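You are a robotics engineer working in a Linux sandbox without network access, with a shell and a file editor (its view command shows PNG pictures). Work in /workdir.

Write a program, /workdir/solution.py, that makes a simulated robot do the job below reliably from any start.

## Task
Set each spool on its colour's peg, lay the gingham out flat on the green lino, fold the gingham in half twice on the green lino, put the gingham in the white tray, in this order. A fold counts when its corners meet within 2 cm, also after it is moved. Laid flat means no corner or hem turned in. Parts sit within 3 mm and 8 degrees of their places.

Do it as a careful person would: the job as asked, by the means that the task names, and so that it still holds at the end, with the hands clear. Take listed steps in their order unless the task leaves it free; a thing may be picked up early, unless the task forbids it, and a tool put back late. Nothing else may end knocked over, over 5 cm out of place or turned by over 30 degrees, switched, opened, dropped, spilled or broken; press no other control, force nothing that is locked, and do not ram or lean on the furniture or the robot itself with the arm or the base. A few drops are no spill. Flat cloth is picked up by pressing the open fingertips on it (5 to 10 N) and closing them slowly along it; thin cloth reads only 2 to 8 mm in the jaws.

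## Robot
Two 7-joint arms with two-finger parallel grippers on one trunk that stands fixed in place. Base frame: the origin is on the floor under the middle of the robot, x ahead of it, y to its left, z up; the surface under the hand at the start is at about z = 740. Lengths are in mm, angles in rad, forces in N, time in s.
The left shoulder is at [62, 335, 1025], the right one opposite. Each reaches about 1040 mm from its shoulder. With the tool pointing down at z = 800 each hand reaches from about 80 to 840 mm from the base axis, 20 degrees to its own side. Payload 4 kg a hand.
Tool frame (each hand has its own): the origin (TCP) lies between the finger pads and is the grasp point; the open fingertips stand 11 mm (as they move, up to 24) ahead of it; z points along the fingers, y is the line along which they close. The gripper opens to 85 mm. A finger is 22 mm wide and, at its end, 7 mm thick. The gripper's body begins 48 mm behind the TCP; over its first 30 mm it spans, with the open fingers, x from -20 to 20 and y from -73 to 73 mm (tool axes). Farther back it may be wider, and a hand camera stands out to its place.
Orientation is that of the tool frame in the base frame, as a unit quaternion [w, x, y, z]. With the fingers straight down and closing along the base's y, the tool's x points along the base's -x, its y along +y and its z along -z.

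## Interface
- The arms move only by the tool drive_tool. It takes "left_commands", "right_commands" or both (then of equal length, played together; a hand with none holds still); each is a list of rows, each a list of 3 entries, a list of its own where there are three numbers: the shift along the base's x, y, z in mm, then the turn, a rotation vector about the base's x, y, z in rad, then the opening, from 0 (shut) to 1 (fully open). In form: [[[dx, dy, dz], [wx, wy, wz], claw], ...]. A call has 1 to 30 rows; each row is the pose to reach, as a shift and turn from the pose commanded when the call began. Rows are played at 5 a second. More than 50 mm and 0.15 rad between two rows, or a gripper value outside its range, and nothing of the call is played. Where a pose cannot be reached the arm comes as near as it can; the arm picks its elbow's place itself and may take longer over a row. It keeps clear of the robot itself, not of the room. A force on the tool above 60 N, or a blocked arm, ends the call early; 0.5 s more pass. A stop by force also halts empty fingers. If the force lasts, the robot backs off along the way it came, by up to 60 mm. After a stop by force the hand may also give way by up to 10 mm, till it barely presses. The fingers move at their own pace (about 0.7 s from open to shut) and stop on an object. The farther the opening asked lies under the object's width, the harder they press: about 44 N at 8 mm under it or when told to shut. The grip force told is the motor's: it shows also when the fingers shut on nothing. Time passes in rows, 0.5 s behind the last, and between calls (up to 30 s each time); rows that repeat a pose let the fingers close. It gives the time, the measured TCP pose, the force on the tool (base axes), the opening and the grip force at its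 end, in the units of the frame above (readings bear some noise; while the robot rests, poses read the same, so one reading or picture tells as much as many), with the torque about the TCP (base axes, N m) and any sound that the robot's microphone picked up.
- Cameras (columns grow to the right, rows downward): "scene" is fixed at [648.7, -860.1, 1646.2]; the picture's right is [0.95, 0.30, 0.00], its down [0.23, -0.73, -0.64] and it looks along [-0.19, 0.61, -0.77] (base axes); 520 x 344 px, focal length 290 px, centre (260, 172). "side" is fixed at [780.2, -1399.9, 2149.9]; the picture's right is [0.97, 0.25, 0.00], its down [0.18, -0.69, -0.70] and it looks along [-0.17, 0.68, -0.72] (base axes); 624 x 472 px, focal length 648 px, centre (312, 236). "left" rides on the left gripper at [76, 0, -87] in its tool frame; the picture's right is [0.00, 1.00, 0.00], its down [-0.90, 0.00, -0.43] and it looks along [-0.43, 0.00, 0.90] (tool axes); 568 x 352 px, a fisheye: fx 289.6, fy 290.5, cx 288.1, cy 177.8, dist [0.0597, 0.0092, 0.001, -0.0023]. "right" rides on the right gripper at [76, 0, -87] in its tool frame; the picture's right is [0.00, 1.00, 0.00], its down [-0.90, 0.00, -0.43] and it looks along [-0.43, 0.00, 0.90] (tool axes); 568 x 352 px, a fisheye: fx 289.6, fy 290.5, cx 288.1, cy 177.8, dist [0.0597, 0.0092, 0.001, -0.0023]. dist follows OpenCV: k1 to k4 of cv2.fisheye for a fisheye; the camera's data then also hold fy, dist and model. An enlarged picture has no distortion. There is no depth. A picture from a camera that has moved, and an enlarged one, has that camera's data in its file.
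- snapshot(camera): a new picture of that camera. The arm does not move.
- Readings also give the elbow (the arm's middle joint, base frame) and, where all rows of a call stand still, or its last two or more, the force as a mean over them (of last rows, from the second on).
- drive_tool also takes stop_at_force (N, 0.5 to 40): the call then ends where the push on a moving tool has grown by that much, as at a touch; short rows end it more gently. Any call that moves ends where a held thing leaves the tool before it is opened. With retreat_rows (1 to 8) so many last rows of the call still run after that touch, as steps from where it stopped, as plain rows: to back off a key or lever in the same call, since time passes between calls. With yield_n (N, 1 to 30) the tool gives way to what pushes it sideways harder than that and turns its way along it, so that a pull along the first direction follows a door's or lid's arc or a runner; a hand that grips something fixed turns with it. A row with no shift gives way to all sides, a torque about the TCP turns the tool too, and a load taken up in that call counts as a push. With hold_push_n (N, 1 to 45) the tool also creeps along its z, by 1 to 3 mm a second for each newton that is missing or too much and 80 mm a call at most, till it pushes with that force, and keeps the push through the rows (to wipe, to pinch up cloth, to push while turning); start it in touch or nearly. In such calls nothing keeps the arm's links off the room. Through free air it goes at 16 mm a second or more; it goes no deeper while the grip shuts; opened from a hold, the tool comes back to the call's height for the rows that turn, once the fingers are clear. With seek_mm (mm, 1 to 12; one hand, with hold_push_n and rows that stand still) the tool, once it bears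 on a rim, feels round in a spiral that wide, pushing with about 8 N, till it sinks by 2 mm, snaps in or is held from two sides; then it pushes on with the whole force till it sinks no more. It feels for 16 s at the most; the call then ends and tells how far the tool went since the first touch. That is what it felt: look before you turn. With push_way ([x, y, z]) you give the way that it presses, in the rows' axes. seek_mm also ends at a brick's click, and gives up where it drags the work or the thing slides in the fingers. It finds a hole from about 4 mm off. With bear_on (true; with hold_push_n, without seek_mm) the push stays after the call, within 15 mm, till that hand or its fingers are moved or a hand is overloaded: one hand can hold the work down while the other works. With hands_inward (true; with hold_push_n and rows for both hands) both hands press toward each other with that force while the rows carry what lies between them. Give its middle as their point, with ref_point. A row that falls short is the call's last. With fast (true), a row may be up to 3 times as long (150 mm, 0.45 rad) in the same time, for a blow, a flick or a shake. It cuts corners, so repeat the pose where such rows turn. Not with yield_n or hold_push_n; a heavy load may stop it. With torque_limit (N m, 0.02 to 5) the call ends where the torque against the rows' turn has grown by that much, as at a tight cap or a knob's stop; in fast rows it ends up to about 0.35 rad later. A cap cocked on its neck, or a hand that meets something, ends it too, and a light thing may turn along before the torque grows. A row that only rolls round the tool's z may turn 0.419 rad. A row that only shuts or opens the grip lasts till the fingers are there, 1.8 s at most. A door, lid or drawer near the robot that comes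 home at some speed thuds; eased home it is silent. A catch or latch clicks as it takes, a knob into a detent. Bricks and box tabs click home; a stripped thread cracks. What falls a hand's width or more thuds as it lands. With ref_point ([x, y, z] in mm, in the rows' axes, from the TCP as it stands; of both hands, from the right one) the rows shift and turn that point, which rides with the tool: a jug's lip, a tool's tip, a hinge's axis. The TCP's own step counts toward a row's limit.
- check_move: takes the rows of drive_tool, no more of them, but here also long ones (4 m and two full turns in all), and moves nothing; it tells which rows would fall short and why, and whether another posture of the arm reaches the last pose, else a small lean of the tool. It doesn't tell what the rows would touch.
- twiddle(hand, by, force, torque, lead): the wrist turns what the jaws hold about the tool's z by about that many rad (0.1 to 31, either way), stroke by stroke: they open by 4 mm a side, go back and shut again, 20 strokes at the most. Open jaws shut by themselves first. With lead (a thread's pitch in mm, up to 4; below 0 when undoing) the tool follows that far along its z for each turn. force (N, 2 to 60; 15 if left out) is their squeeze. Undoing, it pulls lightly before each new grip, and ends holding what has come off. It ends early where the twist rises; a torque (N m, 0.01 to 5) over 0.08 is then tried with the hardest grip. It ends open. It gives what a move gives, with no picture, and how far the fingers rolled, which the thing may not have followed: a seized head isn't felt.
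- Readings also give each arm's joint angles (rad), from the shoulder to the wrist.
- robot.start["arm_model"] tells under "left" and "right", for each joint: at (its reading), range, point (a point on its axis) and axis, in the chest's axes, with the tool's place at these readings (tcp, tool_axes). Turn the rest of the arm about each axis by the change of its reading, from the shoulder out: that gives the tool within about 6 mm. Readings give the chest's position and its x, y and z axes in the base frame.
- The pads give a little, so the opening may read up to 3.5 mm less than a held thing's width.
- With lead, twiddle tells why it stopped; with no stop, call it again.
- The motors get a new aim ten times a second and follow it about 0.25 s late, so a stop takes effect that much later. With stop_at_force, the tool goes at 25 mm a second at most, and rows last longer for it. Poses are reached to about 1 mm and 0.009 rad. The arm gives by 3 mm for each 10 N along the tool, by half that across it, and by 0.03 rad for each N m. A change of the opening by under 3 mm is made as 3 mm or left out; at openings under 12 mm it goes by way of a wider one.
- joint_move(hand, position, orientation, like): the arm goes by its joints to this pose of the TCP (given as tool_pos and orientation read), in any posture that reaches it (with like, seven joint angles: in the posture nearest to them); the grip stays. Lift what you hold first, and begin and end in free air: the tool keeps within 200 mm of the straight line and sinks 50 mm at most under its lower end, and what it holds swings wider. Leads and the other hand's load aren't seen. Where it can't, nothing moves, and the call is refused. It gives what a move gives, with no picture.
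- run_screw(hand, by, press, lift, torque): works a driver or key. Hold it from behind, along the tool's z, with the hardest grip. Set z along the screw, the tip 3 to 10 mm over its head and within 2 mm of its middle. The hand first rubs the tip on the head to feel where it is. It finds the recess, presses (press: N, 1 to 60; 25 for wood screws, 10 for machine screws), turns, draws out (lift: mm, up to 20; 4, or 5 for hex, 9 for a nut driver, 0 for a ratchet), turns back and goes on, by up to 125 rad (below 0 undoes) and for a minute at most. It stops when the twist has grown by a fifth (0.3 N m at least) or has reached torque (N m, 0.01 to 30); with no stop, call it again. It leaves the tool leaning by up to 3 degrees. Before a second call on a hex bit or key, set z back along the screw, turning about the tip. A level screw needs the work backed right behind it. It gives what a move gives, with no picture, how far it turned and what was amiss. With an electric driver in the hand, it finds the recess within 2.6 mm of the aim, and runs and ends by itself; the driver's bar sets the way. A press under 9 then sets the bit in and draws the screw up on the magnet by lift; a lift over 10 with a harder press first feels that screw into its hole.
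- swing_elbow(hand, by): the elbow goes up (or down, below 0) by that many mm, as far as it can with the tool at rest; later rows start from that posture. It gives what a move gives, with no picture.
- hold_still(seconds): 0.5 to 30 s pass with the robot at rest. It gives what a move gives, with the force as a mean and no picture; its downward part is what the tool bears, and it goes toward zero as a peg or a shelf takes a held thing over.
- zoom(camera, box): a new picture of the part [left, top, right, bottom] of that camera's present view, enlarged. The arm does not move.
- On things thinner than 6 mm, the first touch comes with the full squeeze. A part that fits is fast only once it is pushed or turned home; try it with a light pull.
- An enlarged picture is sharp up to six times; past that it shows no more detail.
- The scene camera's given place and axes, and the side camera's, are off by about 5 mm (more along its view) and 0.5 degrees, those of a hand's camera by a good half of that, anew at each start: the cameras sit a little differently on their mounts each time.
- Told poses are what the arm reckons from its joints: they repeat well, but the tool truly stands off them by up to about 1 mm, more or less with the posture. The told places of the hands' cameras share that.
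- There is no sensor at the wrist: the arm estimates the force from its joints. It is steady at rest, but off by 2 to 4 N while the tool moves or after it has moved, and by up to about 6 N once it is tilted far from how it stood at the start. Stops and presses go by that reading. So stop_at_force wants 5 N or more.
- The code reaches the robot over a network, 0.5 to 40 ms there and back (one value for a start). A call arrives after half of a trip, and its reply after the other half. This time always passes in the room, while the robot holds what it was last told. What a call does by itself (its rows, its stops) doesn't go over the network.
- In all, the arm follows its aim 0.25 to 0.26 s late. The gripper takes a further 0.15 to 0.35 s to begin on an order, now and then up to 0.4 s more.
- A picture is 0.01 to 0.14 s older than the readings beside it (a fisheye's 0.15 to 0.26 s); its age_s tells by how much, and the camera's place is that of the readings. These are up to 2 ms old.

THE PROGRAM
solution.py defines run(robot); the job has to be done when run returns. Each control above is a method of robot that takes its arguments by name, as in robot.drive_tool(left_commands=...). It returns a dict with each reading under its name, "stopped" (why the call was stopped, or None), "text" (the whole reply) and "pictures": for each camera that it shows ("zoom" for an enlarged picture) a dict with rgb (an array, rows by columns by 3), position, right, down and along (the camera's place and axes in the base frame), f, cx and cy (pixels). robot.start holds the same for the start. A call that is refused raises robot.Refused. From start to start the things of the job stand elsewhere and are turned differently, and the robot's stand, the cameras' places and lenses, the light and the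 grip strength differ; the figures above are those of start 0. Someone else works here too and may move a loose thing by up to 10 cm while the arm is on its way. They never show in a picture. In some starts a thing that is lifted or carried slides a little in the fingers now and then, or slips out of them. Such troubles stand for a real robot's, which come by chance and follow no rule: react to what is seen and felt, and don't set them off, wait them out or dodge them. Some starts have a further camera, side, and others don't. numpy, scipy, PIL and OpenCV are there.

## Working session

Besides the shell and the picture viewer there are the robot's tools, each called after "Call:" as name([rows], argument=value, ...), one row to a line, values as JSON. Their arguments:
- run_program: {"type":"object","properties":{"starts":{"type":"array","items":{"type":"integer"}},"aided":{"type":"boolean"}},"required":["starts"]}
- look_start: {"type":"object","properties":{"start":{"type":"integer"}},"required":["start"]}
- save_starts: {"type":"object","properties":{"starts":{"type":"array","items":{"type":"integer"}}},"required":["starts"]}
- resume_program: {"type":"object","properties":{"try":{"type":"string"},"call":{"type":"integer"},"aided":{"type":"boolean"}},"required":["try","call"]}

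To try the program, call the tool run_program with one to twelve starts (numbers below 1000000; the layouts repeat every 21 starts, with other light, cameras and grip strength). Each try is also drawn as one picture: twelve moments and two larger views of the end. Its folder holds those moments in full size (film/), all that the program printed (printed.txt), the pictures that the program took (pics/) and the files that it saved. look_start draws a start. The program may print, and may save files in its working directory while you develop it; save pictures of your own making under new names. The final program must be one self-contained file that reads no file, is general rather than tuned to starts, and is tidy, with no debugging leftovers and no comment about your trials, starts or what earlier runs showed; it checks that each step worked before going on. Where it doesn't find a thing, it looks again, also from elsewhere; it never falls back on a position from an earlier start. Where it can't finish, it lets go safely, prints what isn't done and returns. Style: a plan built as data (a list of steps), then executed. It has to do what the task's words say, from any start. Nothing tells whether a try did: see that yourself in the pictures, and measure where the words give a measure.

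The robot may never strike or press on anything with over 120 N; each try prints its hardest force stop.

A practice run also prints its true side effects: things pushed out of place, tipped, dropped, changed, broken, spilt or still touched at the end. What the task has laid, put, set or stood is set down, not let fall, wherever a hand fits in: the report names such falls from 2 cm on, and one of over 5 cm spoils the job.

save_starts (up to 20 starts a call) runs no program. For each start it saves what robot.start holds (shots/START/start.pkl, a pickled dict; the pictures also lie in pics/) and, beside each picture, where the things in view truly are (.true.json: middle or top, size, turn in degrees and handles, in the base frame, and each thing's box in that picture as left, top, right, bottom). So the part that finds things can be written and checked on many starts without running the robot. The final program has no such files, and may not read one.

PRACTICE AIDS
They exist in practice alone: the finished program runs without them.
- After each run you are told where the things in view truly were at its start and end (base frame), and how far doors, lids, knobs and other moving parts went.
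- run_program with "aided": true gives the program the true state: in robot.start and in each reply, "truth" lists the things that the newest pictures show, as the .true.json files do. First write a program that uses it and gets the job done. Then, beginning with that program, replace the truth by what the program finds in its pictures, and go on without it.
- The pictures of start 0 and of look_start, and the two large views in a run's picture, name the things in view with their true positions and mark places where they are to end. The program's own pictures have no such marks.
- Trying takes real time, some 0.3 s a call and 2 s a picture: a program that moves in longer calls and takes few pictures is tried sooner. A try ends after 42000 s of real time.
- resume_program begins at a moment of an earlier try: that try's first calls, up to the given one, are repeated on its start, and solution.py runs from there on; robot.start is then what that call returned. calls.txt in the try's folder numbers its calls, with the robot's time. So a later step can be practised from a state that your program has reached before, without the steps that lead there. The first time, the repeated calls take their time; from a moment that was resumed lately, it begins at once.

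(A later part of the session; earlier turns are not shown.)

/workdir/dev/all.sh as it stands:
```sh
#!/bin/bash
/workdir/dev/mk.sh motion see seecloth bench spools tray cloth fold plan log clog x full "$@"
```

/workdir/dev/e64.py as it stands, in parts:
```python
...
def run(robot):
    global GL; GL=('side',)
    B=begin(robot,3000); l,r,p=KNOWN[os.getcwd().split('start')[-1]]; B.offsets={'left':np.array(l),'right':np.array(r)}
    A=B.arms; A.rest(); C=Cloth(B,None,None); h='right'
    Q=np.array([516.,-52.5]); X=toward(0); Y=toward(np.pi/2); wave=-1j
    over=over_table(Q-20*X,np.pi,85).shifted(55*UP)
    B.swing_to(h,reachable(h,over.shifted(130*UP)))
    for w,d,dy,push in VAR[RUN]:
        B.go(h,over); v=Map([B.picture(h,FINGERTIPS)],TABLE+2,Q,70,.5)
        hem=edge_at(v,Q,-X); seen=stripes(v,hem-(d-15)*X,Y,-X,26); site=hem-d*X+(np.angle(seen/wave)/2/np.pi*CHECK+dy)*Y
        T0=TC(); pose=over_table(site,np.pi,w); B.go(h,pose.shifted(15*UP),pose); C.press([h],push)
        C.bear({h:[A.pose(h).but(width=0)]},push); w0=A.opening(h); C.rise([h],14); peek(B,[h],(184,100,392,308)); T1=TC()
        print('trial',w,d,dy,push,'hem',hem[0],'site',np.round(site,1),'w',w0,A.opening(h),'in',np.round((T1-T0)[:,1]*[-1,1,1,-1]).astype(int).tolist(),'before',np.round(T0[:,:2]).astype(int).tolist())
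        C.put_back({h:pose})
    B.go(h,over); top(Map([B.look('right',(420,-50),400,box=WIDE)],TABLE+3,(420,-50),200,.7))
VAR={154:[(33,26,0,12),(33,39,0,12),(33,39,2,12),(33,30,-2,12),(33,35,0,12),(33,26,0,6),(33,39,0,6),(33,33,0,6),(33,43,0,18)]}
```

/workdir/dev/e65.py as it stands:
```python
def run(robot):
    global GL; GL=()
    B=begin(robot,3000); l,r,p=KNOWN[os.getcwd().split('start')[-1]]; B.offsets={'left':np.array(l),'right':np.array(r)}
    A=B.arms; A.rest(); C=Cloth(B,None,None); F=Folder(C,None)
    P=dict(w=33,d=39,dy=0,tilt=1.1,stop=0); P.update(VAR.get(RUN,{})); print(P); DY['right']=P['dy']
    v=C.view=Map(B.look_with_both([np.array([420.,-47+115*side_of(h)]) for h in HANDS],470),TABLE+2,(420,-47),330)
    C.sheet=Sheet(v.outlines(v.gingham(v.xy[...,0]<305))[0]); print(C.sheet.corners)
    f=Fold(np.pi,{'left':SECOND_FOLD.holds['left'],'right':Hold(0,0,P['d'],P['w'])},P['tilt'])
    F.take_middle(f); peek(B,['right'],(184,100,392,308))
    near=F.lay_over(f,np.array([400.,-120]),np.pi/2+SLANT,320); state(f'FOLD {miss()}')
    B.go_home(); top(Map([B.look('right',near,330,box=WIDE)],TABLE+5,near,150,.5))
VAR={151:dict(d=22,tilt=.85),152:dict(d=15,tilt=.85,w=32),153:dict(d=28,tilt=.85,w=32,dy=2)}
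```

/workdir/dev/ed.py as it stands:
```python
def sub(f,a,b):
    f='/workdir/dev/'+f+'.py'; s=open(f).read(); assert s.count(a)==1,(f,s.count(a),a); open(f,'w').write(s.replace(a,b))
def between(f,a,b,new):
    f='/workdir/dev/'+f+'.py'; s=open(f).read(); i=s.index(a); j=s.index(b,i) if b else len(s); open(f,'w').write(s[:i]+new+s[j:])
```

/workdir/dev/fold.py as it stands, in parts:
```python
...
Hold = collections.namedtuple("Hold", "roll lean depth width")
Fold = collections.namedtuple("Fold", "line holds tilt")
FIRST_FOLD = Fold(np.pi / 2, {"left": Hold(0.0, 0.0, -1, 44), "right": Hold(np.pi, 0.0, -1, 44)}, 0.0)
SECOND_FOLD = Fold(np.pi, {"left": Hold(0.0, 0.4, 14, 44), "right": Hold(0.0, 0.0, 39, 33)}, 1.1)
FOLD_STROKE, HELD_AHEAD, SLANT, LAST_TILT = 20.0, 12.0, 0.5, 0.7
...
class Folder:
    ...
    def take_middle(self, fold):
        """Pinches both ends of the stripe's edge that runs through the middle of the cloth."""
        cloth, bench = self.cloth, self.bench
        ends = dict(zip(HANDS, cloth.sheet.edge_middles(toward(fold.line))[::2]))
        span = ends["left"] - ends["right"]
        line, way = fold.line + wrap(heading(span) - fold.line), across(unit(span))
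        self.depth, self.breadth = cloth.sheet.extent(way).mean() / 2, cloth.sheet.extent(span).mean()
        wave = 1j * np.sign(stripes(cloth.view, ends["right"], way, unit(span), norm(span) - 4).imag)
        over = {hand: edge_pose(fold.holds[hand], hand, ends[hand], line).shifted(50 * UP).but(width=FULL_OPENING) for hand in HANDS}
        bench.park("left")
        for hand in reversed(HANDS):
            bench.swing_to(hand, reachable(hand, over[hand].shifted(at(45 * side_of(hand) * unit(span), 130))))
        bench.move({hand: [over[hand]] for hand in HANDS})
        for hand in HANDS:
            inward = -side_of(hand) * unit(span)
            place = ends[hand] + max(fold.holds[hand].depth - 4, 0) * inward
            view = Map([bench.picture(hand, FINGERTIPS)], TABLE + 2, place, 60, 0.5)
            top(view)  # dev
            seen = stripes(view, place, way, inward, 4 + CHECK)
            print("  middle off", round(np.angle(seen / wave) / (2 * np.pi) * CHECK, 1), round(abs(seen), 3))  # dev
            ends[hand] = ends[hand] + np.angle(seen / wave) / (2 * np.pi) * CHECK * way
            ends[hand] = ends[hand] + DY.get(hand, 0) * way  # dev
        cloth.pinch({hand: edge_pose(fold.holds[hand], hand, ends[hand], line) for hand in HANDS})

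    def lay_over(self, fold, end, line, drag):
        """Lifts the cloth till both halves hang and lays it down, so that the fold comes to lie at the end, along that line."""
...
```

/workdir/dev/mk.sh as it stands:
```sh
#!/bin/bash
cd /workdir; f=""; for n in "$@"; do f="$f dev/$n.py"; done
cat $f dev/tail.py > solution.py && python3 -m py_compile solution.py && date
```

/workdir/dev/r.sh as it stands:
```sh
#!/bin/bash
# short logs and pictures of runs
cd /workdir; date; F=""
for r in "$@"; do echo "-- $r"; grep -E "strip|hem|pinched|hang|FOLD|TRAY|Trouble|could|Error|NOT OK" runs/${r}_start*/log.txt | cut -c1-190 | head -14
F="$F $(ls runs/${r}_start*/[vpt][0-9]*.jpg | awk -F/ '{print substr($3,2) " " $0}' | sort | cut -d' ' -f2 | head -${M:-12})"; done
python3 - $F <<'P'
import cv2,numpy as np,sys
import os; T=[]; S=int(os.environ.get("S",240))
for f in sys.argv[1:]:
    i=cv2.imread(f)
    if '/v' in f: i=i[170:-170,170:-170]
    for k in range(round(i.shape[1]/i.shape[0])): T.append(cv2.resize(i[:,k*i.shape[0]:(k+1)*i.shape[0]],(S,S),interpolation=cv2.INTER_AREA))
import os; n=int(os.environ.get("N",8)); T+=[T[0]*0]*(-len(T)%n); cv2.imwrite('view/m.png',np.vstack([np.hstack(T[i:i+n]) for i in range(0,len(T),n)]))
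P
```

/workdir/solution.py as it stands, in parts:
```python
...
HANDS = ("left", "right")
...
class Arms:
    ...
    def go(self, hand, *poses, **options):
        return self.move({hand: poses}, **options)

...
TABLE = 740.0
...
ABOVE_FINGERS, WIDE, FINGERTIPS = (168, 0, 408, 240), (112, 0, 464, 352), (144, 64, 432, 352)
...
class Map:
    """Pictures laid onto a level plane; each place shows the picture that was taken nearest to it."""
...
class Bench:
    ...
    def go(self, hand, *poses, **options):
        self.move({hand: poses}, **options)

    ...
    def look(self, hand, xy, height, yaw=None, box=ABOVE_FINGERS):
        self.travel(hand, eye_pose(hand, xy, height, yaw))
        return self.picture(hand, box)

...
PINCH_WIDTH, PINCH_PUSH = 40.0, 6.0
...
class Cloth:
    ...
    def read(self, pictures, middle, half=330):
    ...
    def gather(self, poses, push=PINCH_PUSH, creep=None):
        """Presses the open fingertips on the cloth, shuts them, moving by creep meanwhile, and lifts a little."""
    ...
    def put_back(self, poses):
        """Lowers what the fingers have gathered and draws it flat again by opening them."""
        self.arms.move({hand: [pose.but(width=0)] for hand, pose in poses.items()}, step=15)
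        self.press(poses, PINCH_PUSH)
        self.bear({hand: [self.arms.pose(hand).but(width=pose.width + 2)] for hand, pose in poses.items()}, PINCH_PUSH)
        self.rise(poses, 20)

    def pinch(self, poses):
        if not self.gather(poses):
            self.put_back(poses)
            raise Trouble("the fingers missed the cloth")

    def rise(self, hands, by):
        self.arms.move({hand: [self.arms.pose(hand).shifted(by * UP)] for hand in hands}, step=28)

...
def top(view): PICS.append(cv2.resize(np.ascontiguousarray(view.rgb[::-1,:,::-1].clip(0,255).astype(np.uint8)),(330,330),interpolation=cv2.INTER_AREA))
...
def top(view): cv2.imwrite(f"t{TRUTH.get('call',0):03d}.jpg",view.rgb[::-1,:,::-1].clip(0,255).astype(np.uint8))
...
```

```bash
cd /workdir; S=300 N=5 M=12 dev/r.sh 154 >/dev/null; cut -c1-200 runs/154_start8/log.txt
```

```text
[9 t343]   NOT OK {'right': (array([493., -50., 781.]), 3.14, array([0., 0.]), array([490., -52., 773.]), 3.14, [0.428, 0.822, -0.236, 1.604, 0.255, 0.744, -0.777])} None []
trial 33 26 0 12 hem 516.5 site [490.5 -52. ] w 3.2 3.2 in [19, 17, 20, 20] before [[506, 129], [507, -230], [511, -232], [508, 122]]
trial 33 39 0 12 hem 518.0 site [479.  -49.1] w 5.6 3.2 in [13, 16, 15, 13] before [[522, 123], [520, -221], [526, -220], [523, 115]]
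trial 33 39 2 12 hem 519.0 site [480.  -43.5] w 3.2 2.8 in [8, 14, 15, 8] before [[528, 123], [530, -214], [535, -213], [528, 114]]
[45 t387]   NOT OK {'right': (array([497., -60., 780.]), 3.14, array([0., 0.]), array([494., -63., 772.]), 3.14, [0.433, 0.815, -0.197, 1.614, 0.225, 0.735, -0.738])} None []
trial 33 30 -2 12 hem 524.0 site [494.  -62.2] w 4.4 3.6 in [0, 0, 21, 19] before [[523, 129], [537, -209], [542, -207], [523, 120]]
trial 33 35 0 12 hem 524.0 site [489.  -52.9] w 4.4 3.2 in [3, 17, 24, 3] before [[524, 129], [536, -214], [556, -191], [541, 102]]
trial 33 26 0 6 hem 525.5 site [499.5 -49.3] w 3.6 3.6 in [-1, 12, 13, -1] before [[527, 129], [543, -208], [564, -179], [544, 102]]
trial 33 39 0 6 hem 532.5 site [493.5 -43. ] w 2.8 2.8 in [-1, 3, 16, -2] before [[527, 131], [549, -202], [570, -173], [544, 103]]
trial 33 33 0 6 hem 532.5 site [499.5 -58.5] w 2.8 2.8 in [-2, 5, 21, 7] before [[526, 132], [550, -203], [579, -161], [544, 105]]
[105 t457]   NOT OK {'right': (array([492., -50., 781.]), 3.14, array([0., 0.]), array([488., -51., 770.]), 3.14, [0.485, 0.815, -0.15, 1.611, 0.166, 0.726, -0.717])} None []
trial 33 43 0 18 hem 531.0 site [488.  -50.9] w 3.2 2.8 in [-3, 11, 22, -2] before [[525, 135], [551, -204], [585, -148], [552, 100]]
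```

View /workdir/view/m.png

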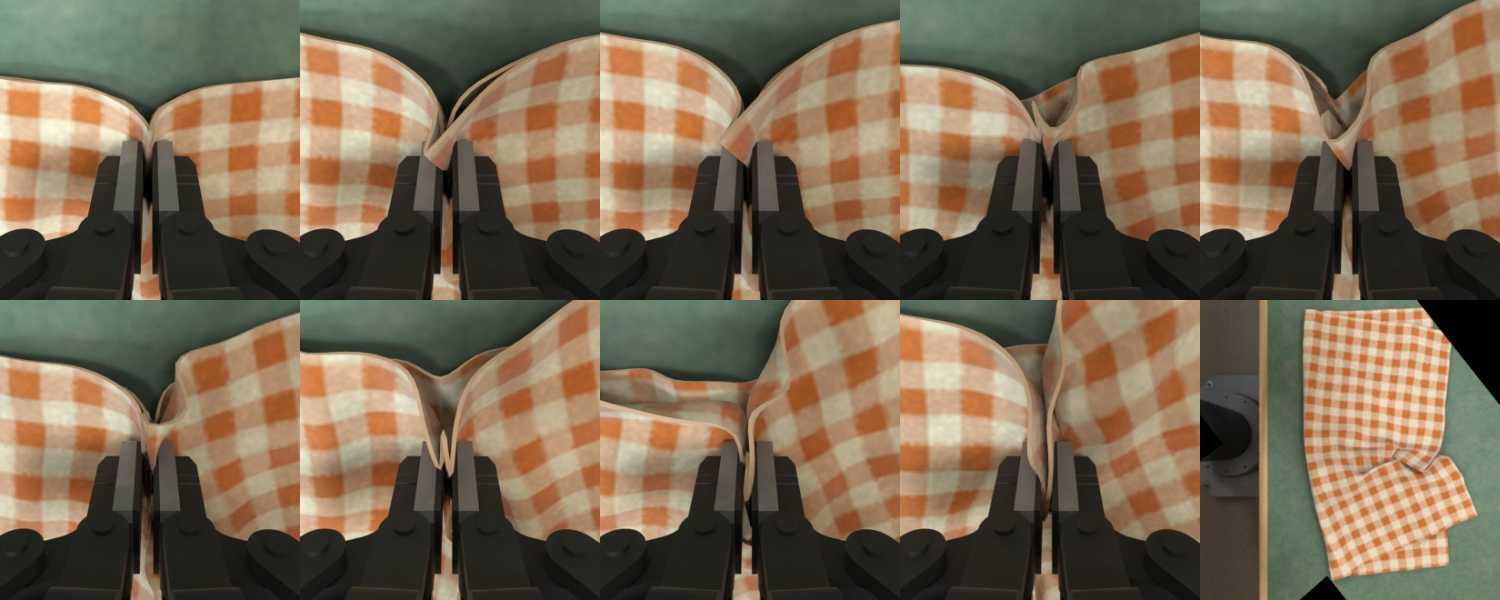

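```bash
cd /workdir
python3 - <<'E'
s=open('/workdir/dev/e64.py').read()
s=s.replace("C.rise([h],14); peek","C.rise([h],40); peek").replace("        C.put_back({h:pose})\n","").replace("    B.go(h,over); top(Map([B.look('right',(420,-50),400,box=WIDE)],TABLE+3,(420,-50),200,.7))\n","")
s=s[:s.index('VAR=')]+"VAR={155:[(33,26,3,14)],156:[(33,39,-3,14)],157:[(37,24,-3,14)],158:[(37,30,3,14)],159:[(44,25,0,14)]}\n"
open('/workdir/dev/e64.py','w').write(s)
E
dev/all.sh e64; python3 -c "import ast;ast.parse(open('solution.py').read())"
```

```text
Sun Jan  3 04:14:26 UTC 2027
```

Call:
resume_program(try="106_start8", call=164, aided=true)

```text
start 8: the program ran to its end; ended at 344 s after 10 calls; force stops 0; side effects: cover fabric is still touched; picture: runs/155_start8/film.png
truly, at the start (base frame, mm): red linen spool middle [493.0, 207.0, 769.0], turned -90.0 degrees; green linen spool middle [641.0, 231.0, 769.0], turned -14.0 degrees; blue linen spool middle [373.0, 207.0, 769.0], turned -90.0 degrees; yellow linen spool middle [433.0, 207.0, 769.0], turned -90.0 degrees; black linen spool middle [553.0, 207.0, 769.0], turned -90.0 degrees; gingham middle [778.0, 235.0, 759.0], its own corners [[781.0, 200.0, 742.0], [794.0, 108.0, 756.0], [798.0, 100.0, 763.0], [672.0, 289.0, 741.0]], 27% lying open; green lino top [590.0, -85.0, 740.0], turned -90.0 degrees; fabric tray top [476.0, -430.0, 744.0], turned -73.0 degrees; thread stand middle [493.0, 295.0, 772.0], turned -90.0 degrees; thread board middle [493.0, 255.0, 744.0], turned -90.0 degrees; white tray middle [476.0, -430.0, 755.0], turned -73.0 degrees; yellow painting t-shirt middle [766.0, -410.0, 775.0], its own corners (two of the hem, then the upper outer ends) [[847.0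, -415.0, 742.0], [771.0, -433.0, 741.0], [750.0, -312.0, 741.0], [827.0, -483.0, 743.0]], the middle of its top edge [674.0, -357.0, 742.0], 17% lying open
truly, at the end (base frame, mm): red linen spool middle [493.0, 207.0, 769.0], turned -90.0 degrees; green linen spool middle [672.0, 236.0, 754.0], turned -90.0 degrees; blue linen spool middle [373.0, 207.0, 769.0], turned -90.0 degrees; yellow linen spool middle [433.0, 207.0, 769.0], turned -90.0 degrees; black linen spool middle [553.0, 207.0, 769.0], turned -90.0 degrees; gingham middle [434.0, -51.0, 746.0], its own corners [[524.0, 114.0, 742.0], [530.0, -212.0, 741.0], [541.0, -205.0, 741.0], [526.0, 104.0, 747.0]], 48% lying open; green lino top [590.0, -85.0, 740.0], turned -90.0 degrees; fabric tray top [476.0, -430.0, 744.0], turned -73.0 degrees; thread board middle [493.0, 255.0, 744.0], turned -90.0 degrees; thread stand middle [493.0, 295.0, 772.0], turned -90.0 degrees; white tray middle [476.0, -430.0, 755.0], turned -73.0 degrees
```

Call:
resume_program(try="106_start8", call=164, aided=true)

```text
start 8: the program ran to its end; ended at 347 s after 10 calls; force stops 0; side effects: cover fabric is still touched; picture: runs/156_start8/film.png
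truly, at the start (base frame, mm): red linen spool middle [493.0, 207.0, 769.0], turned -90.0 degrees; green linen spool middle [641.0, 231.0, 769.0], turned -14.0 degrees; blue linen spool middle [373.0, 207.0, 769.0], turned -90.0 degrees; yellow linen spool middle [433.0, 207.0, 769.0], turned -90.0 degrees; black linen spool middle [553.0, 207.0, 769.0], turned -90.0 degrees; gingham middle [778.0, 235.0, 759.0], its own corners [[781.0, 200.0, 742.0], [794.0, 108.0, 756.0], [798.0, 100.0, 763.0], [672.0, 289.0, 741.0]], 27% lying open; green lino top [590.0, -85.0, 740.0], turned -90.0 degrees; fabric tray top [476.0, -430.0, 744.0], turned -73.0 degrees; thread stand middle [493.0, 295.0, 772.0], turned -90.0 degrees; thread board middle [493.0, 255.0, 744.0], turned -90.0 degrees; white tray middle [476.0, -430.0, 755.0], turned -73.0 degrees; yellow painting t-shirt middle [766.0, -410.0, 775.0], its own corners (two of the hem, then the upper outer ends) [[847.0, -415.0, 742.0], [771.0, -433.0, 741.0], [750.0, -312.0, 741.0], [827.0, -483.0, 743.0]], the middle of its top edge [674.0, -357.0, 742.0], 17% lying open
truly, at the end (base frame, mm): red linen spool middle [493.0, 207.0, 769.0], turned -90.0 degrees; green linen spool middle [672.0, 236.0, 754.0], turned -90.0 degrees; blue linen spool middle [373.0, 207.0, 769.0], turned -90.0 degrees; yellow linen spool middle [433.0, 207.0, 769.0], turned -90.0 degrees; black linen spool middle [553.0, 207.0, 769.0], turned -90.0 degrees; gingham middle [434.0, -53.0, 746.0], its own corners [[535.0, 107.0, 742.0], [517.0, -220.0, 741.0], [530.0, -210.0, 741.0], [536.0, 92.0, 748.0]], 48% lying open; green lino top [590.0, -85.0, 740.0], turned -90.0 degrees; fabric tray top [476.0, -430.0, 744.0], turned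 -73.0 degrees; thread board middle [493.0, 255.0, 744.0], turned -90.0 degrees; thread stand middle [493.0, 295.0, 772.0], turned -90.0 degrees; white tray middle [476.0, -430.0, 755.0], turned -73.0 degrees
```

Call:
resume_program(try="106_start8", call=164, aided=true)

```text
start 8: the program ran to its end; ended at 347 s after 10 calls; force stops 0; side effects: cover fabric is still touched; picture: runs/157_start8/film.png
truly, at the start (base frame, mm): red linen spool middle [493.0, 207.0, 769.0], turned -90.0 degrees; green linen spool middle [641.0, 231.0, 769.0], turned -14.0 degrees; blue linen spool middle [373.0, 207.0, 769.0], turned -90.0 degrees; yellow linen spool middle [433.0, 207.0, 769.0], turned -90.0 degrees; black linen spool middle [553.0, 207.0, 769.0], turned -90.0 degrees; gingham middle [778.0, 235.0, 759.0], its own corners [[781.0, 200.0, 742.0], [794.0, 108.0, 756.0], [798.0, 100.0, 763.0], [672.0, 289.0, 741.0]], 27% lying open; green lino top [590.0, -85.0, 740.0], turned -90.0 degrees; fabric tray top [476.0, -430.0, 744.0], turned -73.0 degrees; thread stand middle [493.0, 295.0, 772.0], turned -90.0 degrees; thread board middle [493.0, 255.0, 744.0], turned -90.0 degrees; white tray middle [476.0, -430.0, 755.0], turned -73.0 degrees; yellow painting t-shirt middle [766.0, -410.0, 775.0], its own corners (two of the hem, then the upper outer ends) [[847.0, -415.0, 742.0], [771.0, -433.0, 741.0], [750.0, -312.0, 741.0], [827.0, -483.0, 743.0]], the middle of its top edge [674.0, -357.0, 742.0], 17% lying open
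truly, at the end (base frame, mm): red linen spool middle [493.0, 207.0, 769.0], turned -90.0 degrees; green linen spool middle [672.0, 236.0, 754.0], turned -90.0 degrees; blue linen spool middle [373.0, 207.0, 769.0], turned -90.0 degrees; yellow linen spool middle [433.0, 207.0, 769.0], turned -90.0 degrees; black linen spool middle [553.0, 207.0, 769.0], turned -90.0 degrees; gingham middle [436.0, -53.0, 747.0], its own corners [[538.0, 103.0, 742.0], [528.0, -211.0, 741.0], [533.0, -211.0, 742.0], [539.0, 91.0, 749.0]], 47% lying open; green lino top [590.0, -85.0, 740.0], turned -90.0 degrees; fabric tray top [476.0, -430.0, 744.0], turned -73.0 degrees; thread board middle [493.0, 255.0, 744.0], turned -90.0 degrees; thread stand middle [493.0, 295.0, 772.0], turned -90.0 degrees; white tray middle [476.0, -430.0, 755.0], turned -73.0 degrees; yellow painting t-shirt middle [766.0, -410.0, 775.0], its own corners (two of the hem, then the upper outer ends) [[847.0, -415.0, 742.0], [771.0, -433.0, 741.0], [750.0, -312.0, 741.0], [827.0, -483.0, 743.0]], the middle of its top edge [674.0, -357.0, 742.0], 17% lying open
```

Call:
resume_program(try="106_start8", call=164, aided=true)

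```text
start 8: the program ran to its end; ended at 347 s after 10 calls; force stops 0; side effects: cover fabric is still touched; picture: runs/158_start8/film.png
truly, at the start (base frame, mm): red linen spool middle [493.0, 207.0, 769.0], turned -90.0 degrees; green linen spool middle [641.0, 231.0, 769.0], turned -14.0 degrees; blue linen spool middle [373.0, 207.0, 769.0], turned -90.0 degrees; yellow linen spool middle [433.0, 207.0, 769.0], turned -90.0 degrees; black linen spool middle [553.0, 207.0, 769.0], turned -90.0 degrees; gingham middle [778.0, 235.0, 759.0], its own corners [[781.0, 200.0, 742.0], [794.0, 108.0, 756.0], [798.0, 100.0, 763.0], [672.0, 289.0, 741.0]], 27% lying open; green lino top [590.0, -85.0, 740.0], turned -90.0 degrees; fabric tray top [476.0, -430.0, 744.0], turned -73.0 degrees; thread stand middle [493.0, 295.0, 772.0], turned -90.0 degrees; thread board middle [493.0, 255.0, 744.0], turned -90.0 degrees; white tray middle [476.0, -430.0, 755.0], turned -73.0 degrees; yellow painting t-shirt middle [766.0, -410.0, 775.0], its own corners (two of the hem, then the upper outer ends) [[847.0, -415.0, 742.0], [771.0, -433.0, 741.0], [750.0, -312.0, 741.0], [827.0, -483.0, 743.0]], the middle of its top edge [674.0, -357.0, 742.0], 17% lying open
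truly, at the end (base frame, mm): red linen spool middle [493.0, 207.0, 769.0], turned -90.0 degrees; green linen spool middle [672.0, 236.0, 754.0], turned -90.0 degrees; blue linen spool middle [373.0, 207.0, 769.0], turned -90.0 degrees; yellow linen spool middle [433.0, 207.0, 769.0], turned -90.0 degrees; black linen spool middle [553.0, 207.0, 769.0], turned -90.0 degrees; gingham middle [434.0, -50.0, 747.0], its own corners [[529.0, 109.0, 742.0], [533.0, -203.0, 741.0], [538.0, -203.0, 742.0], [529.0, 100.0, 750.0]], 47% lying open; green lino top [590.0, -85.0, 740.0], turned -90.0 degrees; fabric tray top [476.0, -430.0, 744.0], turned -73.0 degrees; thread board middle [493.0, 255.0, 744.0], turned -90.0 degrees; thread stand middle [493.0, 295.0, 772.0], turned -90.0 degrees; white tray middle [476.0, -430.0, 755.0], turned -73.0 degrees
```

Call:
resume_program(try="106_start8", call=164, aided=true)

```text
start 8: the program ran to its end; ended at 348 s after 10 calls; force stops 0; side effects: cover fabric is still touched; picture: runs/159_start8/film.png
truly, at the start (base frame, mm): red linen spool middle [493.0, 207.0, 769.0], turned -90.0 degrees; green linen spool middle [641.0, 231.0, 769.0], turned -14.0 degrees; blue linen spool middle [373.0, 207.0, 769.0], turned -90.0 degrees; yellow linen spool middle [433.0, 207.0, 769.0], turned -90.0 degrees; black linen spool middle [553.0, 207.0, 769.0], turned -90.0 degrees; gingham middle [778.0, 235.0, 759.0], its own corners [[781.0, 200.0, 742.0], [794.0, 108.0, 756.0], [798.0, 100.0, 763.0], [672.0, 289.0, 741.0]], 27% lying open; green lino top [590.0, -85.0, 740.0], turned -90.0 degrees; fabric tray top [476.0, -430.0, 744.0], turned -73.0 degrees; thread stand middle [493.0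, 295.0, 772.0], turned -90.0 degrees; thread board middle [493.0, 255.0, 744.0], turned -90.0 degrees; white tray middle [476.0, -430.0, 755.0], turned -73.0 degrees; yellow painting t-shirt middle [766.0, -410.0, 775.0], its own corners (two of the hem, then the upper outer ends) [[847.0, -415.0, 742.0], [771.0, -433.0, 741.0], [750.0, -312.0, 741.0], [827.0, -483.0, 743.0]], the middle of its top edge [674.0, -357.0, 742.0], 17% lying open
truly, at the end (base frame, mm): red linen spool middle [493.0, 207.0, 769.0], turned -90.0 degrees; green linen spool middle [672.0, 236.0, 754.0], turned -90.0 degrees; blue linen spool middle [373.0, 207.0, 769.0], turned -90.0 degrees; yellow linen spool middle [433.0, 207.0, 769.0], turned -90.0 degrees; black linen spool middle [553.0, 207.0, 769.0], turned -90.0 degrees; gingham middle [435.0, -52.0, 747.0], its own corners [[531.0, 105.0, 742.0], [533.0, -206.0, 741.0], [538.0, -206.0, 742.0], [532.0, 96.0, 749.0]], 47% lying open; green lino top [590.0, -85.0, 740.0], turned -90.0 degrees; fabric tray top [476.0, -430.0, 744.0], turned -73.0 degrees; thread board middle [493.0, 255.0, 744.0], turned -90.0 degrees; thread stand middle [493.0, 295.0, 772.0], turned -90.0 degrees; white tray middle [476.0, -430.0, 755.0], turned -73.0 degrees
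```

```bash
cd /workdir; S=300 N=5 M=12 dev/r.sh 155 156 157 158 159 >/dev/null; grep -h trial runs/15[5-9]_start8/log.txt | cut -c1-110
```

```text
trial 33 26 3 14 hem 516.5 site [490.5 -49. ] w 2.0 2.0 in [15, 18, 27, 18] before [[506, 129], [507, -230], [
trial 33 39 -3 14 hem 516.5 site [477.5 -54.8] w 2.4 2.4 in [22, 10, 22, 30] before [[506, 129], [507, -230], 
trial 37 24 -3 14 hem 516.5 site [492.5 -55. ] w 3.6 3.6 in [26, 19, 21, 31] before [[506, 129], [507, -230], 
trial 37 30 3 14 hem 516.5 site [486.5 -48.9] w 3.6 3.2 in [20, 27, 29, 22] before [[506, 129], [507, -230], [
trial 44 25 0 14 hem 516.5 site [491.5 -52. ] w 3.6 3.6 in [24, 24, 26, 26] before [[506, 129], [507, -230], [
```

```bash
cd /workdir
sed -i 's/^VAR=.*/VAR={160:[(40,33,3.5,15)],161:[(40,39,-2,15)],162:[(40,19,-2,15)],163:[(43,35,2,15)]}/' dev/e64.py
dev/all.sh e64; python3 -c "import ast;ast.parse(open('solution.py').read())"
```

```text
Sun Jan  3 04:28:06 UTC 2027
```

Call:
resume_program(try="106_start8", call=164, aided=true)

```text
start 8: the program ran to its end; ended at 344 s after 10 calls; force stops 0; side effects: cover fabric is still touched; picture: runs/160_start8/film.png
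truly, at the start (base frame, mm): red linen spool middle [493.0, 207.0, 769.0], turned -90.0 degrees; green linen spool middle [641.0, 231.0, 769.0], turned -14.0 degrees; blue linen spool middle [373.0, 207.0, 769.0], turned -90.0 degrees; yellow linen spool middle [433.0, 207.0, 769.0], turned -90.0 degrees; black linen spool middle [553.0, 207.0, 769.0], turned -90.0 degrees; gingham middle [778.0, 235.0, 759.0], its own corners [[781.0, 200.0, 742.0], [794.0, 108.0, 756.0], [798.0, 100.0, 763.0], [672.0, 289.0, 741.0]], 27% lying open; green lino top [590.0, -85.0, 740.0], turned -90.0 degrees; fabric tray top [476.0, -430.0, 744.0], turned -73.0 degrees; thread stand middle [493.0, 295.0, 772.0], turned -90.0 degrees; thread board middle [493.0, 255.0, 744.0], turned -90.0 degrees; white tray middle [476.0, -430.0, 755.0], turned -73.0 degrees; yellow painting t-shirt middle [766.0, -410.0, 775.0], its own corners (two of the hem, then the upper outer ends) [[847.0, -415.0, 742.0], [771.0, -433.0, 741.0], [750.0, -312.0, 741.0], [827.0, -483.0, 743.0]], the middle of its top edge [674.0, -357.0, 742.0], 17% lying open
truly, at the end (base frame, mm): red linen spool middle [493.0, 207.0, 769.0], turned -90.0 degrees; green linen spool middle [672.0, 236.0, 754.0], turned -90.0 degrees; blue linen spool middle [373.0, 207.0, 769.0], turned -90.0 degrees; yellow linen spool middle [433.0, 207.0, 769.0], turned -90.0 degrees; black linen spool middle [553.0, 207.0, 769.0], turned -90.0 degrees; gingham middle [434.0, -50.0, 748.0], its own corners [[527.0, 110.0, 742.0], [535.0, -201.0, 741.0], [539.0, -200.0, 742.0], [528.0, 101.0, 749.0]], 47% lying open; green lino top [590.0, -85.0, 740.0], turned -90.0 degrees; fabric tray top [476.0, -430.0, 744.0], turned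 -73.0 degrees; thread board middle [493.0, 255.0, 744.0], turned -90.0 degrees; thread stand middle [493.0, 295.0, 772.0], turned -90.0 degrees; white tray middle [476.0, -430.0, 755.0], turned -73.0 degrees
```

Call:
resume_program(try="106_start8", call=164, aided=true)

```text
start 8: the program ran to its end; ended at 347 s after 10 calls; force stops 0; side effects: cover fabric is still touched; picture: runs/161_start8/film.png
truly, at the start (base frame, mm): red linen spool middle [493.0, 207.0, 769.0], turned -90.0 degrees; green linen spool middle [641.0, 231.0, 769.0], turned -14.0 degrees; blue linen spool middle [373.0, 207.0, 769.0], turned -90.0 degrees; yellow linen spool middle [433.0, 207.0, 769.0], turned -90.0 degrees; black linen spool middle [553.0, 207.0, 769.0], turned -90.0 degrees; gingham middle [778.0, 235.0, 759.0], its own corners [[781.0, 200.0, 742.0], [794.0, 108.0, 756.0], [798.0, 100.0, 763.0], [672.0, 289.0, 741.0]], 27% lying open; green lino top [590.0, -85.0, 740.0], turned -90.0 degrees; fabric tray top [476.0, -430.0, 744.0], turned -73.0 degrees; thread stand middle [493.0, 295.0, 772.0], turned -90.0 degrees; thread board middle [493.0, 255.0, 744.0], turned -90.0 degrees; white tray middle [476.0, -430.0, 755.0], turned -73.0 degrees; yellow painting t-shirt middle [766.0, -410.0, 775.0], its own corners (two of the hem, then the upper outer ends) [[847.0, -415.0, 742.0], [771.0, -433.0, 741.0], [750.0, -312.0, 741.0], [827.0, -483.0, 743.0]], the middle of its top edge [674.0, -357.0, 742.0], 17% lying open
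truly, at the end (base frame, mm): red linen spool middle [493.0, 207.0, 769.0], turned -90.0 degrees; green linen spool middle [672.0, 236.0, 754.0], turned -90.0 degrees; blue linen spool middle [373.0, 207.0, 769.0], turned -90.0 degrees; yellow linen spool middle [433.0, 207.0, 769.0], turned -90.0 degrees; black linen spool middle [553.0, 207.0, 769.0], turned -90.0 degrees; gingham middle [433.0, -54.0, 748.0], its own corners [[529.0, 102.0, 741.0], [529.0, -208.0, 741.0], [533.0, -210.0, 742.0], [530.0, 95.0, 749.0]], 46% lying open; green lino top [590.0, -85.0, 740.0], turned -90.0 degrees; fabric tray top [476.0, -430.0, 744.0], turned -73.0 degrees; thread board middle [493.0, 255.0, 744.0], turned -90.0 degrees; thread stand middle [493.0, 295.0, 772.0], turned -90.0 degrees; white tray middle [476.0, -430.0, 755.0], turned -73.0 degrees
```

Call:
resume_program(try="106_start8", call=164, aided=true)

```text
start 8: the program ran to its end; ended at 347 s after 10 calls; force stops 0; side effects: cover fabric is still touched; picture: runs/162_start8/film.png
truly, at the start (base frame, mm): red linen spool middle [493.0, 207.0, 769.0], turned -90.0 degrees; green linen spool middle [641.0, 231.0, 769.0], turned -14.0 degrees; blue linen spool middle [373.0, 207.0, 769.0], turned -90.0 degrees; yellow linen spool middle [433.0, 207.0, 769.0], turned -90.0 degrees; black linen spool middle [553.0, 207.0, 769.0], turned -90.0 degrees; gingham middle [778.0, 235.0, 759.0], its own corners [[781.0, 200.0, 742.0], [794.0, 108.0, 756.0], [798.0, 100.0, 763.0], [672.0, 289.0, 741.0]], 27% lying open; green lino top [590.0, -85.0, 740.0], turned -90.0 degrees; fabric tray top [476.0, -430.0, 744.0], turned -73.0 degrees; thread stand middle [493.0,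 295.0, 772.0], turned -90.0 degrees; thread board middle [493.0, 255.0, 744.0], turned -90.0 degrees; white tray middle [476.0, -430.0, 755.0], turned -73.0 degrees; yellow painting t-shirt middle [766.0, -410.0, 775.0], its own corners (two of the hem, then the upper outer ends) [[847.0, -415.0, 742.0], [771.0, -433.0, 741.0], [750.0, -312.0, 741.0], [827.0, -483.0, 743.0]], the middle of its top edge [674.0, -357.0, 742.0], 17% lying open
truly, at the end (base frame, mm): red linen spool middle [493.0, 207.0, 769.0], turned -90.0 degrees; green linen spool middle [672.0, 236.0, 754.0], turned -90.0 degrees; blue linen spool middle [373.0, 207.0, 769.0], turned -90.0 degrees; yellow linen spool middle [433.0, 207.0, 769.0], turned -90.0 degrees; black linen spool middle [553.0, 207.0, 769.0], turned -90.0 degrees; gingham middle [434.0, -53.0, 745.0], its own corners [[528.0, 111.0, 741.0], [528.0, -213.0, 741.0], [535.0, -209.0, 741.0], [531.0, 96.0, 748.0]], 48% lying open; green lino top [590.0, -85.0, 740.0], turned -90.0 degrees; fabric tray top [476.0, -430.0, 744.0], turned -73.0 degrees; thread board middle [493.0, 255.0, 744.0], turned -90.0 degrees; thread stand middle [493.0, 295.0, 772.0], turned -90.0 degrees; white tray middle [476.0, -430.0, 755.0], turned -73.0 degrees; yellow painting t-shirt middle [766.0, -410.0, 775.0], its own corners (two of the hem, then the upper outer ends) [[847.0, -415.0, 742.0], [771.0, -433.0, 741.0], [750.0, -312.0, 741.0], [827.0, -483.0, 743.0]], the middle of its top edge [674.0, -357.0, 742.0], 17% lying open
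```

Call:
resume_program(try="106_start8", call=164, aided=true)

```text
start 8: the program ran to its end; ended at 348 s after 10 calls; force stops 0; side effects: cover fabric is still touched; picture: runs/163_start8/film.png
truly, at the start (base frame, mm): red linen spool middle [493.0, 207.0, 769.0], turned -90.0 degrees; green linen spool middle [641.0, 231.0, 769.0], turned -14.0 degrees; blue linen spool middle [373.0, 207.0, 769.0], turned -90.0 degrees; yellow linen spool middle [433.0, 207.0, 769.0], turned -90.0 degrees; black linen spool middle [553.0, 207.0, 769.0], turned -90.0 degrees; gingham middle [778.0, 235.0, 759.0], its own corners [[781.0, 200.0, 742.0], [794.0, 108.0, 756.0], [798.0, 100.0, 763.0], [672.0, 289.0, 741.0]], 27% lying open; green lino top [590.0, -85.0, 740.0], turned -90.0 degrees; fabric tray top [476.0, -430.0, 744.0], turned -73.0 degrees; thread stand middle [493.0, 295.0, 772.0], turned -90.0 degrees; thread board middle [493.0, 255.0, 744.0], turned -90.0 degrees; white tray middle [476.0, -430.0, 755.0], turned -73.0 degrees; yellow painting t-shirt middle [766.0, -410.0, 775.0], its own corners (two of the hem, then the upper outer ends) [[847.0, -415.0, 742.0], [771.0, -433.0, 741.0], [750.0, -312.0, 741.0], [827.0, -483.0, 743.0]], the middle of its top edge [674.0, -357.0, 742.0], 17% lying open
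truly, at the end (base frame, mm): red linen spool middle [493.0, 207.0, 769.0], turned -90.0 degrees; green linen spool middle [672.0, 236.0, 754.0], turned -90.0 degrees; blue linen spool middle [373.0, 207.0, 769.0], turned -90.0 degrees; yellow linen spool middle [433.0, 207.0, 769.0], turned -90.0 degrees; black linen spool middle [553.0, 207.0, 769.0], turned -90.0 degrees; gingham middle [434.0, -50.0, 748.0], its own corners [[528.0, 108.0, 742.0], [533.0, -202.0, 741.0], [538.0, -201.0, 742.0], [528.0, 99.0, 749.0]], 46% lying open; green lino top [590.0, -85.0, 740.0], turned -90.0 degrees; fabric tray top [476.0, -430.0, 744.0], turned -73.0 degrees; thread board middle [493.0, 255.0, 744.0], turned -90.0 degrees; thread stand middle [493.0, 295.0, 772.0], turned -90.0 degrees; white tray middle [476.0, -430.0, 755.0], turned -73.0 degrees
```

```bash
cd /workdir; S=250 N=5 M=12 dev/r.sh 155 156 157 158 159 160 161 162 163 >/dev/null; grep -h trial runs/16[0-3]_start8/log.txt | cut -c1-110
```

```text
trial 40 33 3.5 15 hem 516.5 site [483.5 -48.4] w 2.8 2.4 in [19, 29, 32, 21] before [[506, 129], [507, -230],
trial 40 39 -2 15 hem 516.5 site [477.5 -53.8] w 4.8 4.4 in [27, 22, 22, 27] before [[506, 129], [507, -230], 
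trial 40 19 -2 15 hem 516.5 site [497.5 -54.3] w 6.4 2.4 in [18, 17, 23, 26] before [[506, 129], [507, -230], 
trial 43 35 2 15 hem 516.5 site [481.5 -49.8] w 3.2 2.8 in [21, 28, 31, 23] before [[506, 129], [507, -230], [
```

```bash
cd /workdir; ls runs | tail -2
```

```text
162_start8
163_start8
```

View /workdir/view/m.png

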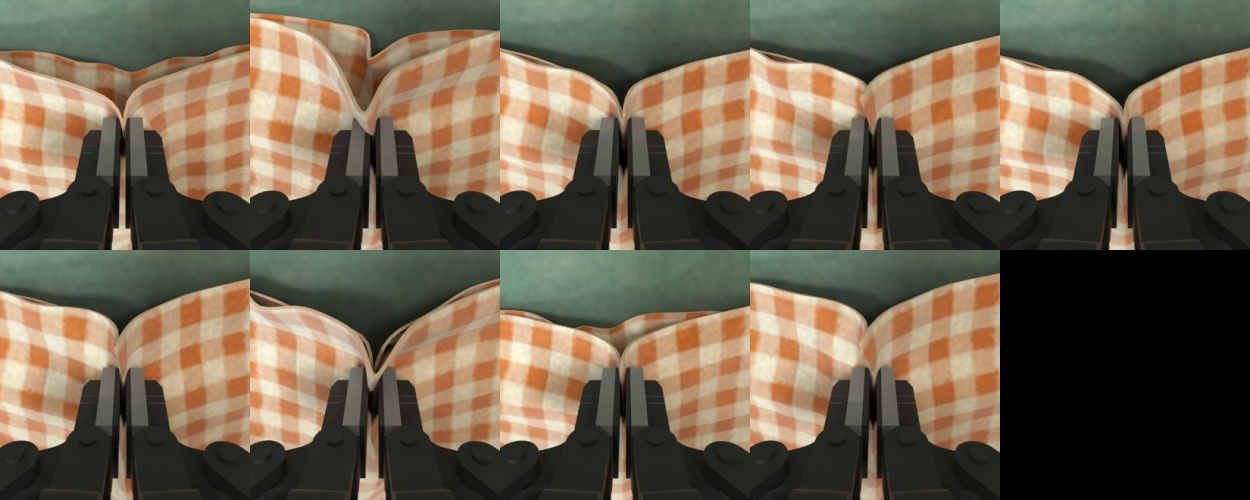

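```bash
cd /workdir; cat > /tmp/p.py <<'E'
exec(open('dev/ed.py').read())
sub('fold','"line holds tilt")','"line holds push tilt")')
sub('fold','Hold(np.pi, 0.0, -1, 44)}, 0.0)','Hold(np.pi, 0.0, -1, 44)}, PINCH_PUSH, 0.0)')
sub('fold','Hold(0.0, 0.0, 39, 33)}, 1.1)','Hold(0.0, 0.0, 19, 40)}, 15.0, 0.95)')
sub('fold','hand, ends[hand], line) for hand in HANDS})\n\n    def lay_over','hand, ends[hand], line) for hand in HANDS}, fold.push)\n\n    def lay_over')
sub('cloth','''    def pinch(self, poses):
        if not self.gather(poses):''','''    def pinch(self, poses, push=PINCH_PUSH):
        if not self.gather(poses, push):''')
E
python3 /tmp/p.py; dev/all.sh e46; python3 -c "import ast;ast.parse(open('solution.py').read())"
```

```text
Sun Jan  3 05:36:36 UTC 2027
```

Call:
resume_program(try="106_start8", call=164, aided=true)

```text
start 8: the program ran to its end; ended at 439 s after 60 calls; force stops 0; side effects: none; picture: runs/164_start8/film.png
truly, at the start (base frame, mm): red linen spool middle [493.0, 207.0, 769.0], turned -90.0 degrees; green linen spool middle [641.0, 231.0, 769.0], turned -14.0 degrees; blue linen spool middle [373.0, 207.0, 769.0], turned -90.0 degrees; yellow linen spool middle [433.0, 207.0, 769.0], turned -90.0 degrees; black linen spool middle [553.0, 207.0, 769.0], turned -90.0 degrees; gingham middle [778.0, 235.0, 759.0], its own corners [[781.0, 200.0, 742.0], [794.0, 108.0, 756.0], [798.0, 100.0, 763.0], [672.0, 289.0, 741.0]], 27% lying open; green lino top [590.0, -85.0, 740.0], turned -90.0 degrees; fabric tray top [476.0, -430.0, 744.0], turned -73.0 degrees; thread stand middle [493.0, 295.0, 772.0], turned -90.0 degrees; thread board middle [493.0, 255.0, 744.0], turned -90.0 degrees; white tray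 middle [476.0, -430.0, 755.0], turned -73.0 degrees; yellow painting t-shirt middle [766.0, -410.0, 775.0], its own corners (two of the hem, then the upper outer ends) [[847.0, -415.0, 742.0], [771.0, -433.0, 741.0], [750.0, -312.0, 741.0], [827.0, -483.0, 743.0]], the middle of its top edge [674.0, -357.0, 742.0], 17% lying open
truly, at the end (base frame, mm): red linen spool middle [493.0, 207.0, 769.0], turned -90.0 degrees; green linen spool middle [672.0, 236.0, 754.0], turned -90.0 degrees; blue linen spool middle [373.0, 207.0, 769.0], turned -90.0 degrees; yellow linen spool middle [433.0, 207.0, 769.0], turned -90.0 degrees; black linen spool middle [553.0, 207.0, 769.0], turned -90.0 degrees; gingham middle [489.0, -88.0, 744.0], its own corners [[611.0, -120.0, 744.0], [606.0, -127.0, 743.0], [600.0, -140.0, 741.0], [599.0, -130.0, 752.0]], 27% lying open; green lino top [590.0, -85.0, 740.0], turned -90.0 degrees; fabric tray top [476.0, -430.0, 744.0], turned -73.0 degrees; thread stand middle [493.0, 295.0, 772.0], turned -90.0 degrees; thread board middle [493.0, 255.0, 744.0], turned -90.0 degrees; white tray middle [476.0, -430.0, 755.0], turned -73.0 degrees
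EXC
```

```bash
cd /workdir; S=300 N=5 M=15 dev/r.sh 164 >/dev/null; cut -c1-230 runs/164_start8/log.txt | head -40
```

```text
[25 t363] place [510. -47.] (np.float64(-269.0), np.float64(173.0)) 308.0 780.0
[29 t371] tray [ 478.3 -429.6] -73.48563387018115 {'name': 'white tray', 'centre': [476.0, -430.0, 755.0], 'size': [260.0, 260.0, 30.0], 'yaw': -73.0, 'tilt': 0, 'foot_top_z': [740.0, 770.0]}
[34 t378] see [([318, 124], 0.81, 188), ([513, -232], 0.8, 2), ([322, -226], 0.79, 185), ([510, 131], 0.72, 5)] 0.5
[34 t378] strip [192.9 362.  189.6 348.2] [[506, 129, 742], [507, -230, 741], [511, -232, 742], [508, 122, 748]] 0.5
  middle off 0.6 0.16
  middle off 1.3 0.156
[47 t408]   NOT OK {'left': (array([343., -56., 796.]), 3.14, array([ 0.4, -0. ]), array([340., -52., 786.]), 3.14, [0.949, 0.724, -0.323, 1.953, 1.121, 0.654, -2.152]), 'right': (array([489., -50., 794.]), 3.15, array([0., 0.]), 
[47 t408] pinched l[340, -52, 786] w3.6 r[486, -52, 786] w3.2 [[498, 110, 742], [511, -213, 741], [514, -213, 742], [498, 102, 749]] 0.45
[49 t415] hang ('u', [2, -12, -15, 24], 'v', [-4, 2, 8, -6]) l[647, 96, 949] w3.2 r[716, -33, 950] w3.2 [[746, -37, 768], [737, -49, 771], [737, -56, 775], [765, -25, 787]] 0.07
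[51 t419] laid [9, 12, 15, 16, 18, 24] ('u', [11, 3, -9, -5], 'v', [-5, -1, 8, -2]) l[367, -55, 768] w3.2 r[437, -185, 769] w3.2 [[610, -121, 744], [605, -128, 743], [599, -142, 741], [598, -131, 752]] 0.27
[53 t422] left [9, 12, 14, 15, 18, 23] l[349, -66, 832] w20.4 r[419, -195, 833] w20.4 [[611, -120, 744], [606, -127, 743], [600, -140, 741], [599, -130, 752]] 0.27
[60 t439] FOLD deeper [ 8.5 14. ] broader [2.3 7.3] flaw 11.8 miss [9, 12, 14, 15, 18, 23] l[400, 480, 1070] w20.4 [[611, -120, 744], [606, -127, 743], [600, -140, 741], [599, -130, 752]] 0.27
Traceback (most recent call last):
  File "solution.py", line 1857, in run
    try: _run(robot)
         ~~~~^^^^^^^
  File "solution.py", line 1848, in run
    F.fold_twice(); F.put_away()
    ~~~~~~~~~~~~^^
  File "solution.py", line 1648, in fold_twice
    self.check_fold(self.find_square(near))
    ~~~~~~~~~~~~~~~^^^^^^^^^^^^^^^^^^^^^^^^
  File "solution.py", line 1630, in check_fold
    raise Trouble("the corners do not meet")
<run_path>.Trouble: the corners do not meet
```

```bash
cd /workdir
sed -i "s/Hold(0,0,P\['d'\],P\['w'\])},P\['tilt'\])/Hold(0,0,P['d'],P['w'])},15.,P['tilt'])/; s/^VAR=.*/VAR={165:dict(d=19,w=35,tilt=1.1),166:dict(d=22,w=36,tilt=1.1,dy=1.5),167:dict(d=17,w=36,tilt=1.25,dy=-1.5)}/" dev/e65.py; dev/all.sh e65; python3 -c "import ast;ast.parse(open('solution.py').read())"; grep -n "Fold(" dev/e65.py
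```

```text
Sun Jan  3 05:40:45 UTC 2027
8:    f=Fold(np.pi,{'left':SECOND_FOLD.holds['left'],'right':Hold(0,0,P['d'],P['w'])},15.,P['tilt'])
```

Call:
resume_program(try="106_start8", call=164, aided=true)

```text
start 8: the program ran to its end; ended at 395 s after 32 calls; force stops 0; side effects: none; picture: runs/165_start8/film.png
truly, at the start (base frame, mm): red linen spool middle [493.0, 207.0, 769.0], turned -90.0 degrees; green linen spool middle [641.0, 231.0, 769.0], turned -14.0 degrees; blue linen spool middle [373.0, 207.0, 769.0], turned -90.0 degrees; yellow linen spool middle [433.0, 207.0, 769.0], turned -90.0 degrees; black linen spool middle [553.0, 207.0, 769.0], turned -90.0 degrees; gingham middle [778.0, 235.0, 759.0], its own corners [[781.0, 200.0, 742.0], [794.0, 108.0, 756.0], [798.0, 100.0, 763.0], [672.0, 289.0, 741.0]], 27% lying open; green lino top [590.0, -85.0, 740.0], turned -90.0 degrees; fabric tray top [476.0, -430.0, 744.0], turned -73.0 degrees; thread stand middle [493.0, 295.0, 772.0], turned -90.0 degrees; thread board middle [493.0, 255.0, 744.0], turned -90.0 degrees; white tray middle [476.0, -430.0, 755.0], turned -73.0 degrees; yellow painting t-shirt middle [766.0, -410.0, 775.0], its own corners (two of the hem, then the upper outer ends) [[847.0, -415.0, 742.0], [771.0, -433.0, 741.0], [750.0, -312.0, 741.0], [827.0, -483.0, 743.0]], the middle of its top edge [674.0, -357.0, 742.0], 17% lying open
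truly, at the end (base frame, mm): red linen spool middle [493.0, 207.0, 769.0], turned -90.0 degrees; green linen spool middle [672.0, 236.0, 754.0], turned -90.0 degrees; blue linen spool middle [373.0, 207.0, 769.0], turned -90.0 degrees; yellow linen spool middle [433.0, 207.0, 769.0], turned -90.0 degrees; black linen spool middle [553.0, 207.0, 769.0], turned -90.0 degrees; gingham middle [477.0, -55.0, 748.0], its own corners [[580.0, 35.0, 750.0], [521.0, -19.0, 741.0], [592.0, -137.0, 741.0], [583.0, -121.0, 747.0]], 31% lying open; green lino top [590.0, -85.0, 740.0], turned -90.0 degrees; fabric tray top [476.0, -430.0, 744.0], turned -73.0 degrees; thread stand middle [493.0, 295.0, 772.0], turned -90.0 degrees; white tray middle [476.0, -430.0, 755.0], turned -73.0 degrees; thread board middle [493.0, 255.0, 744.0], turned -90.0 degrees
```

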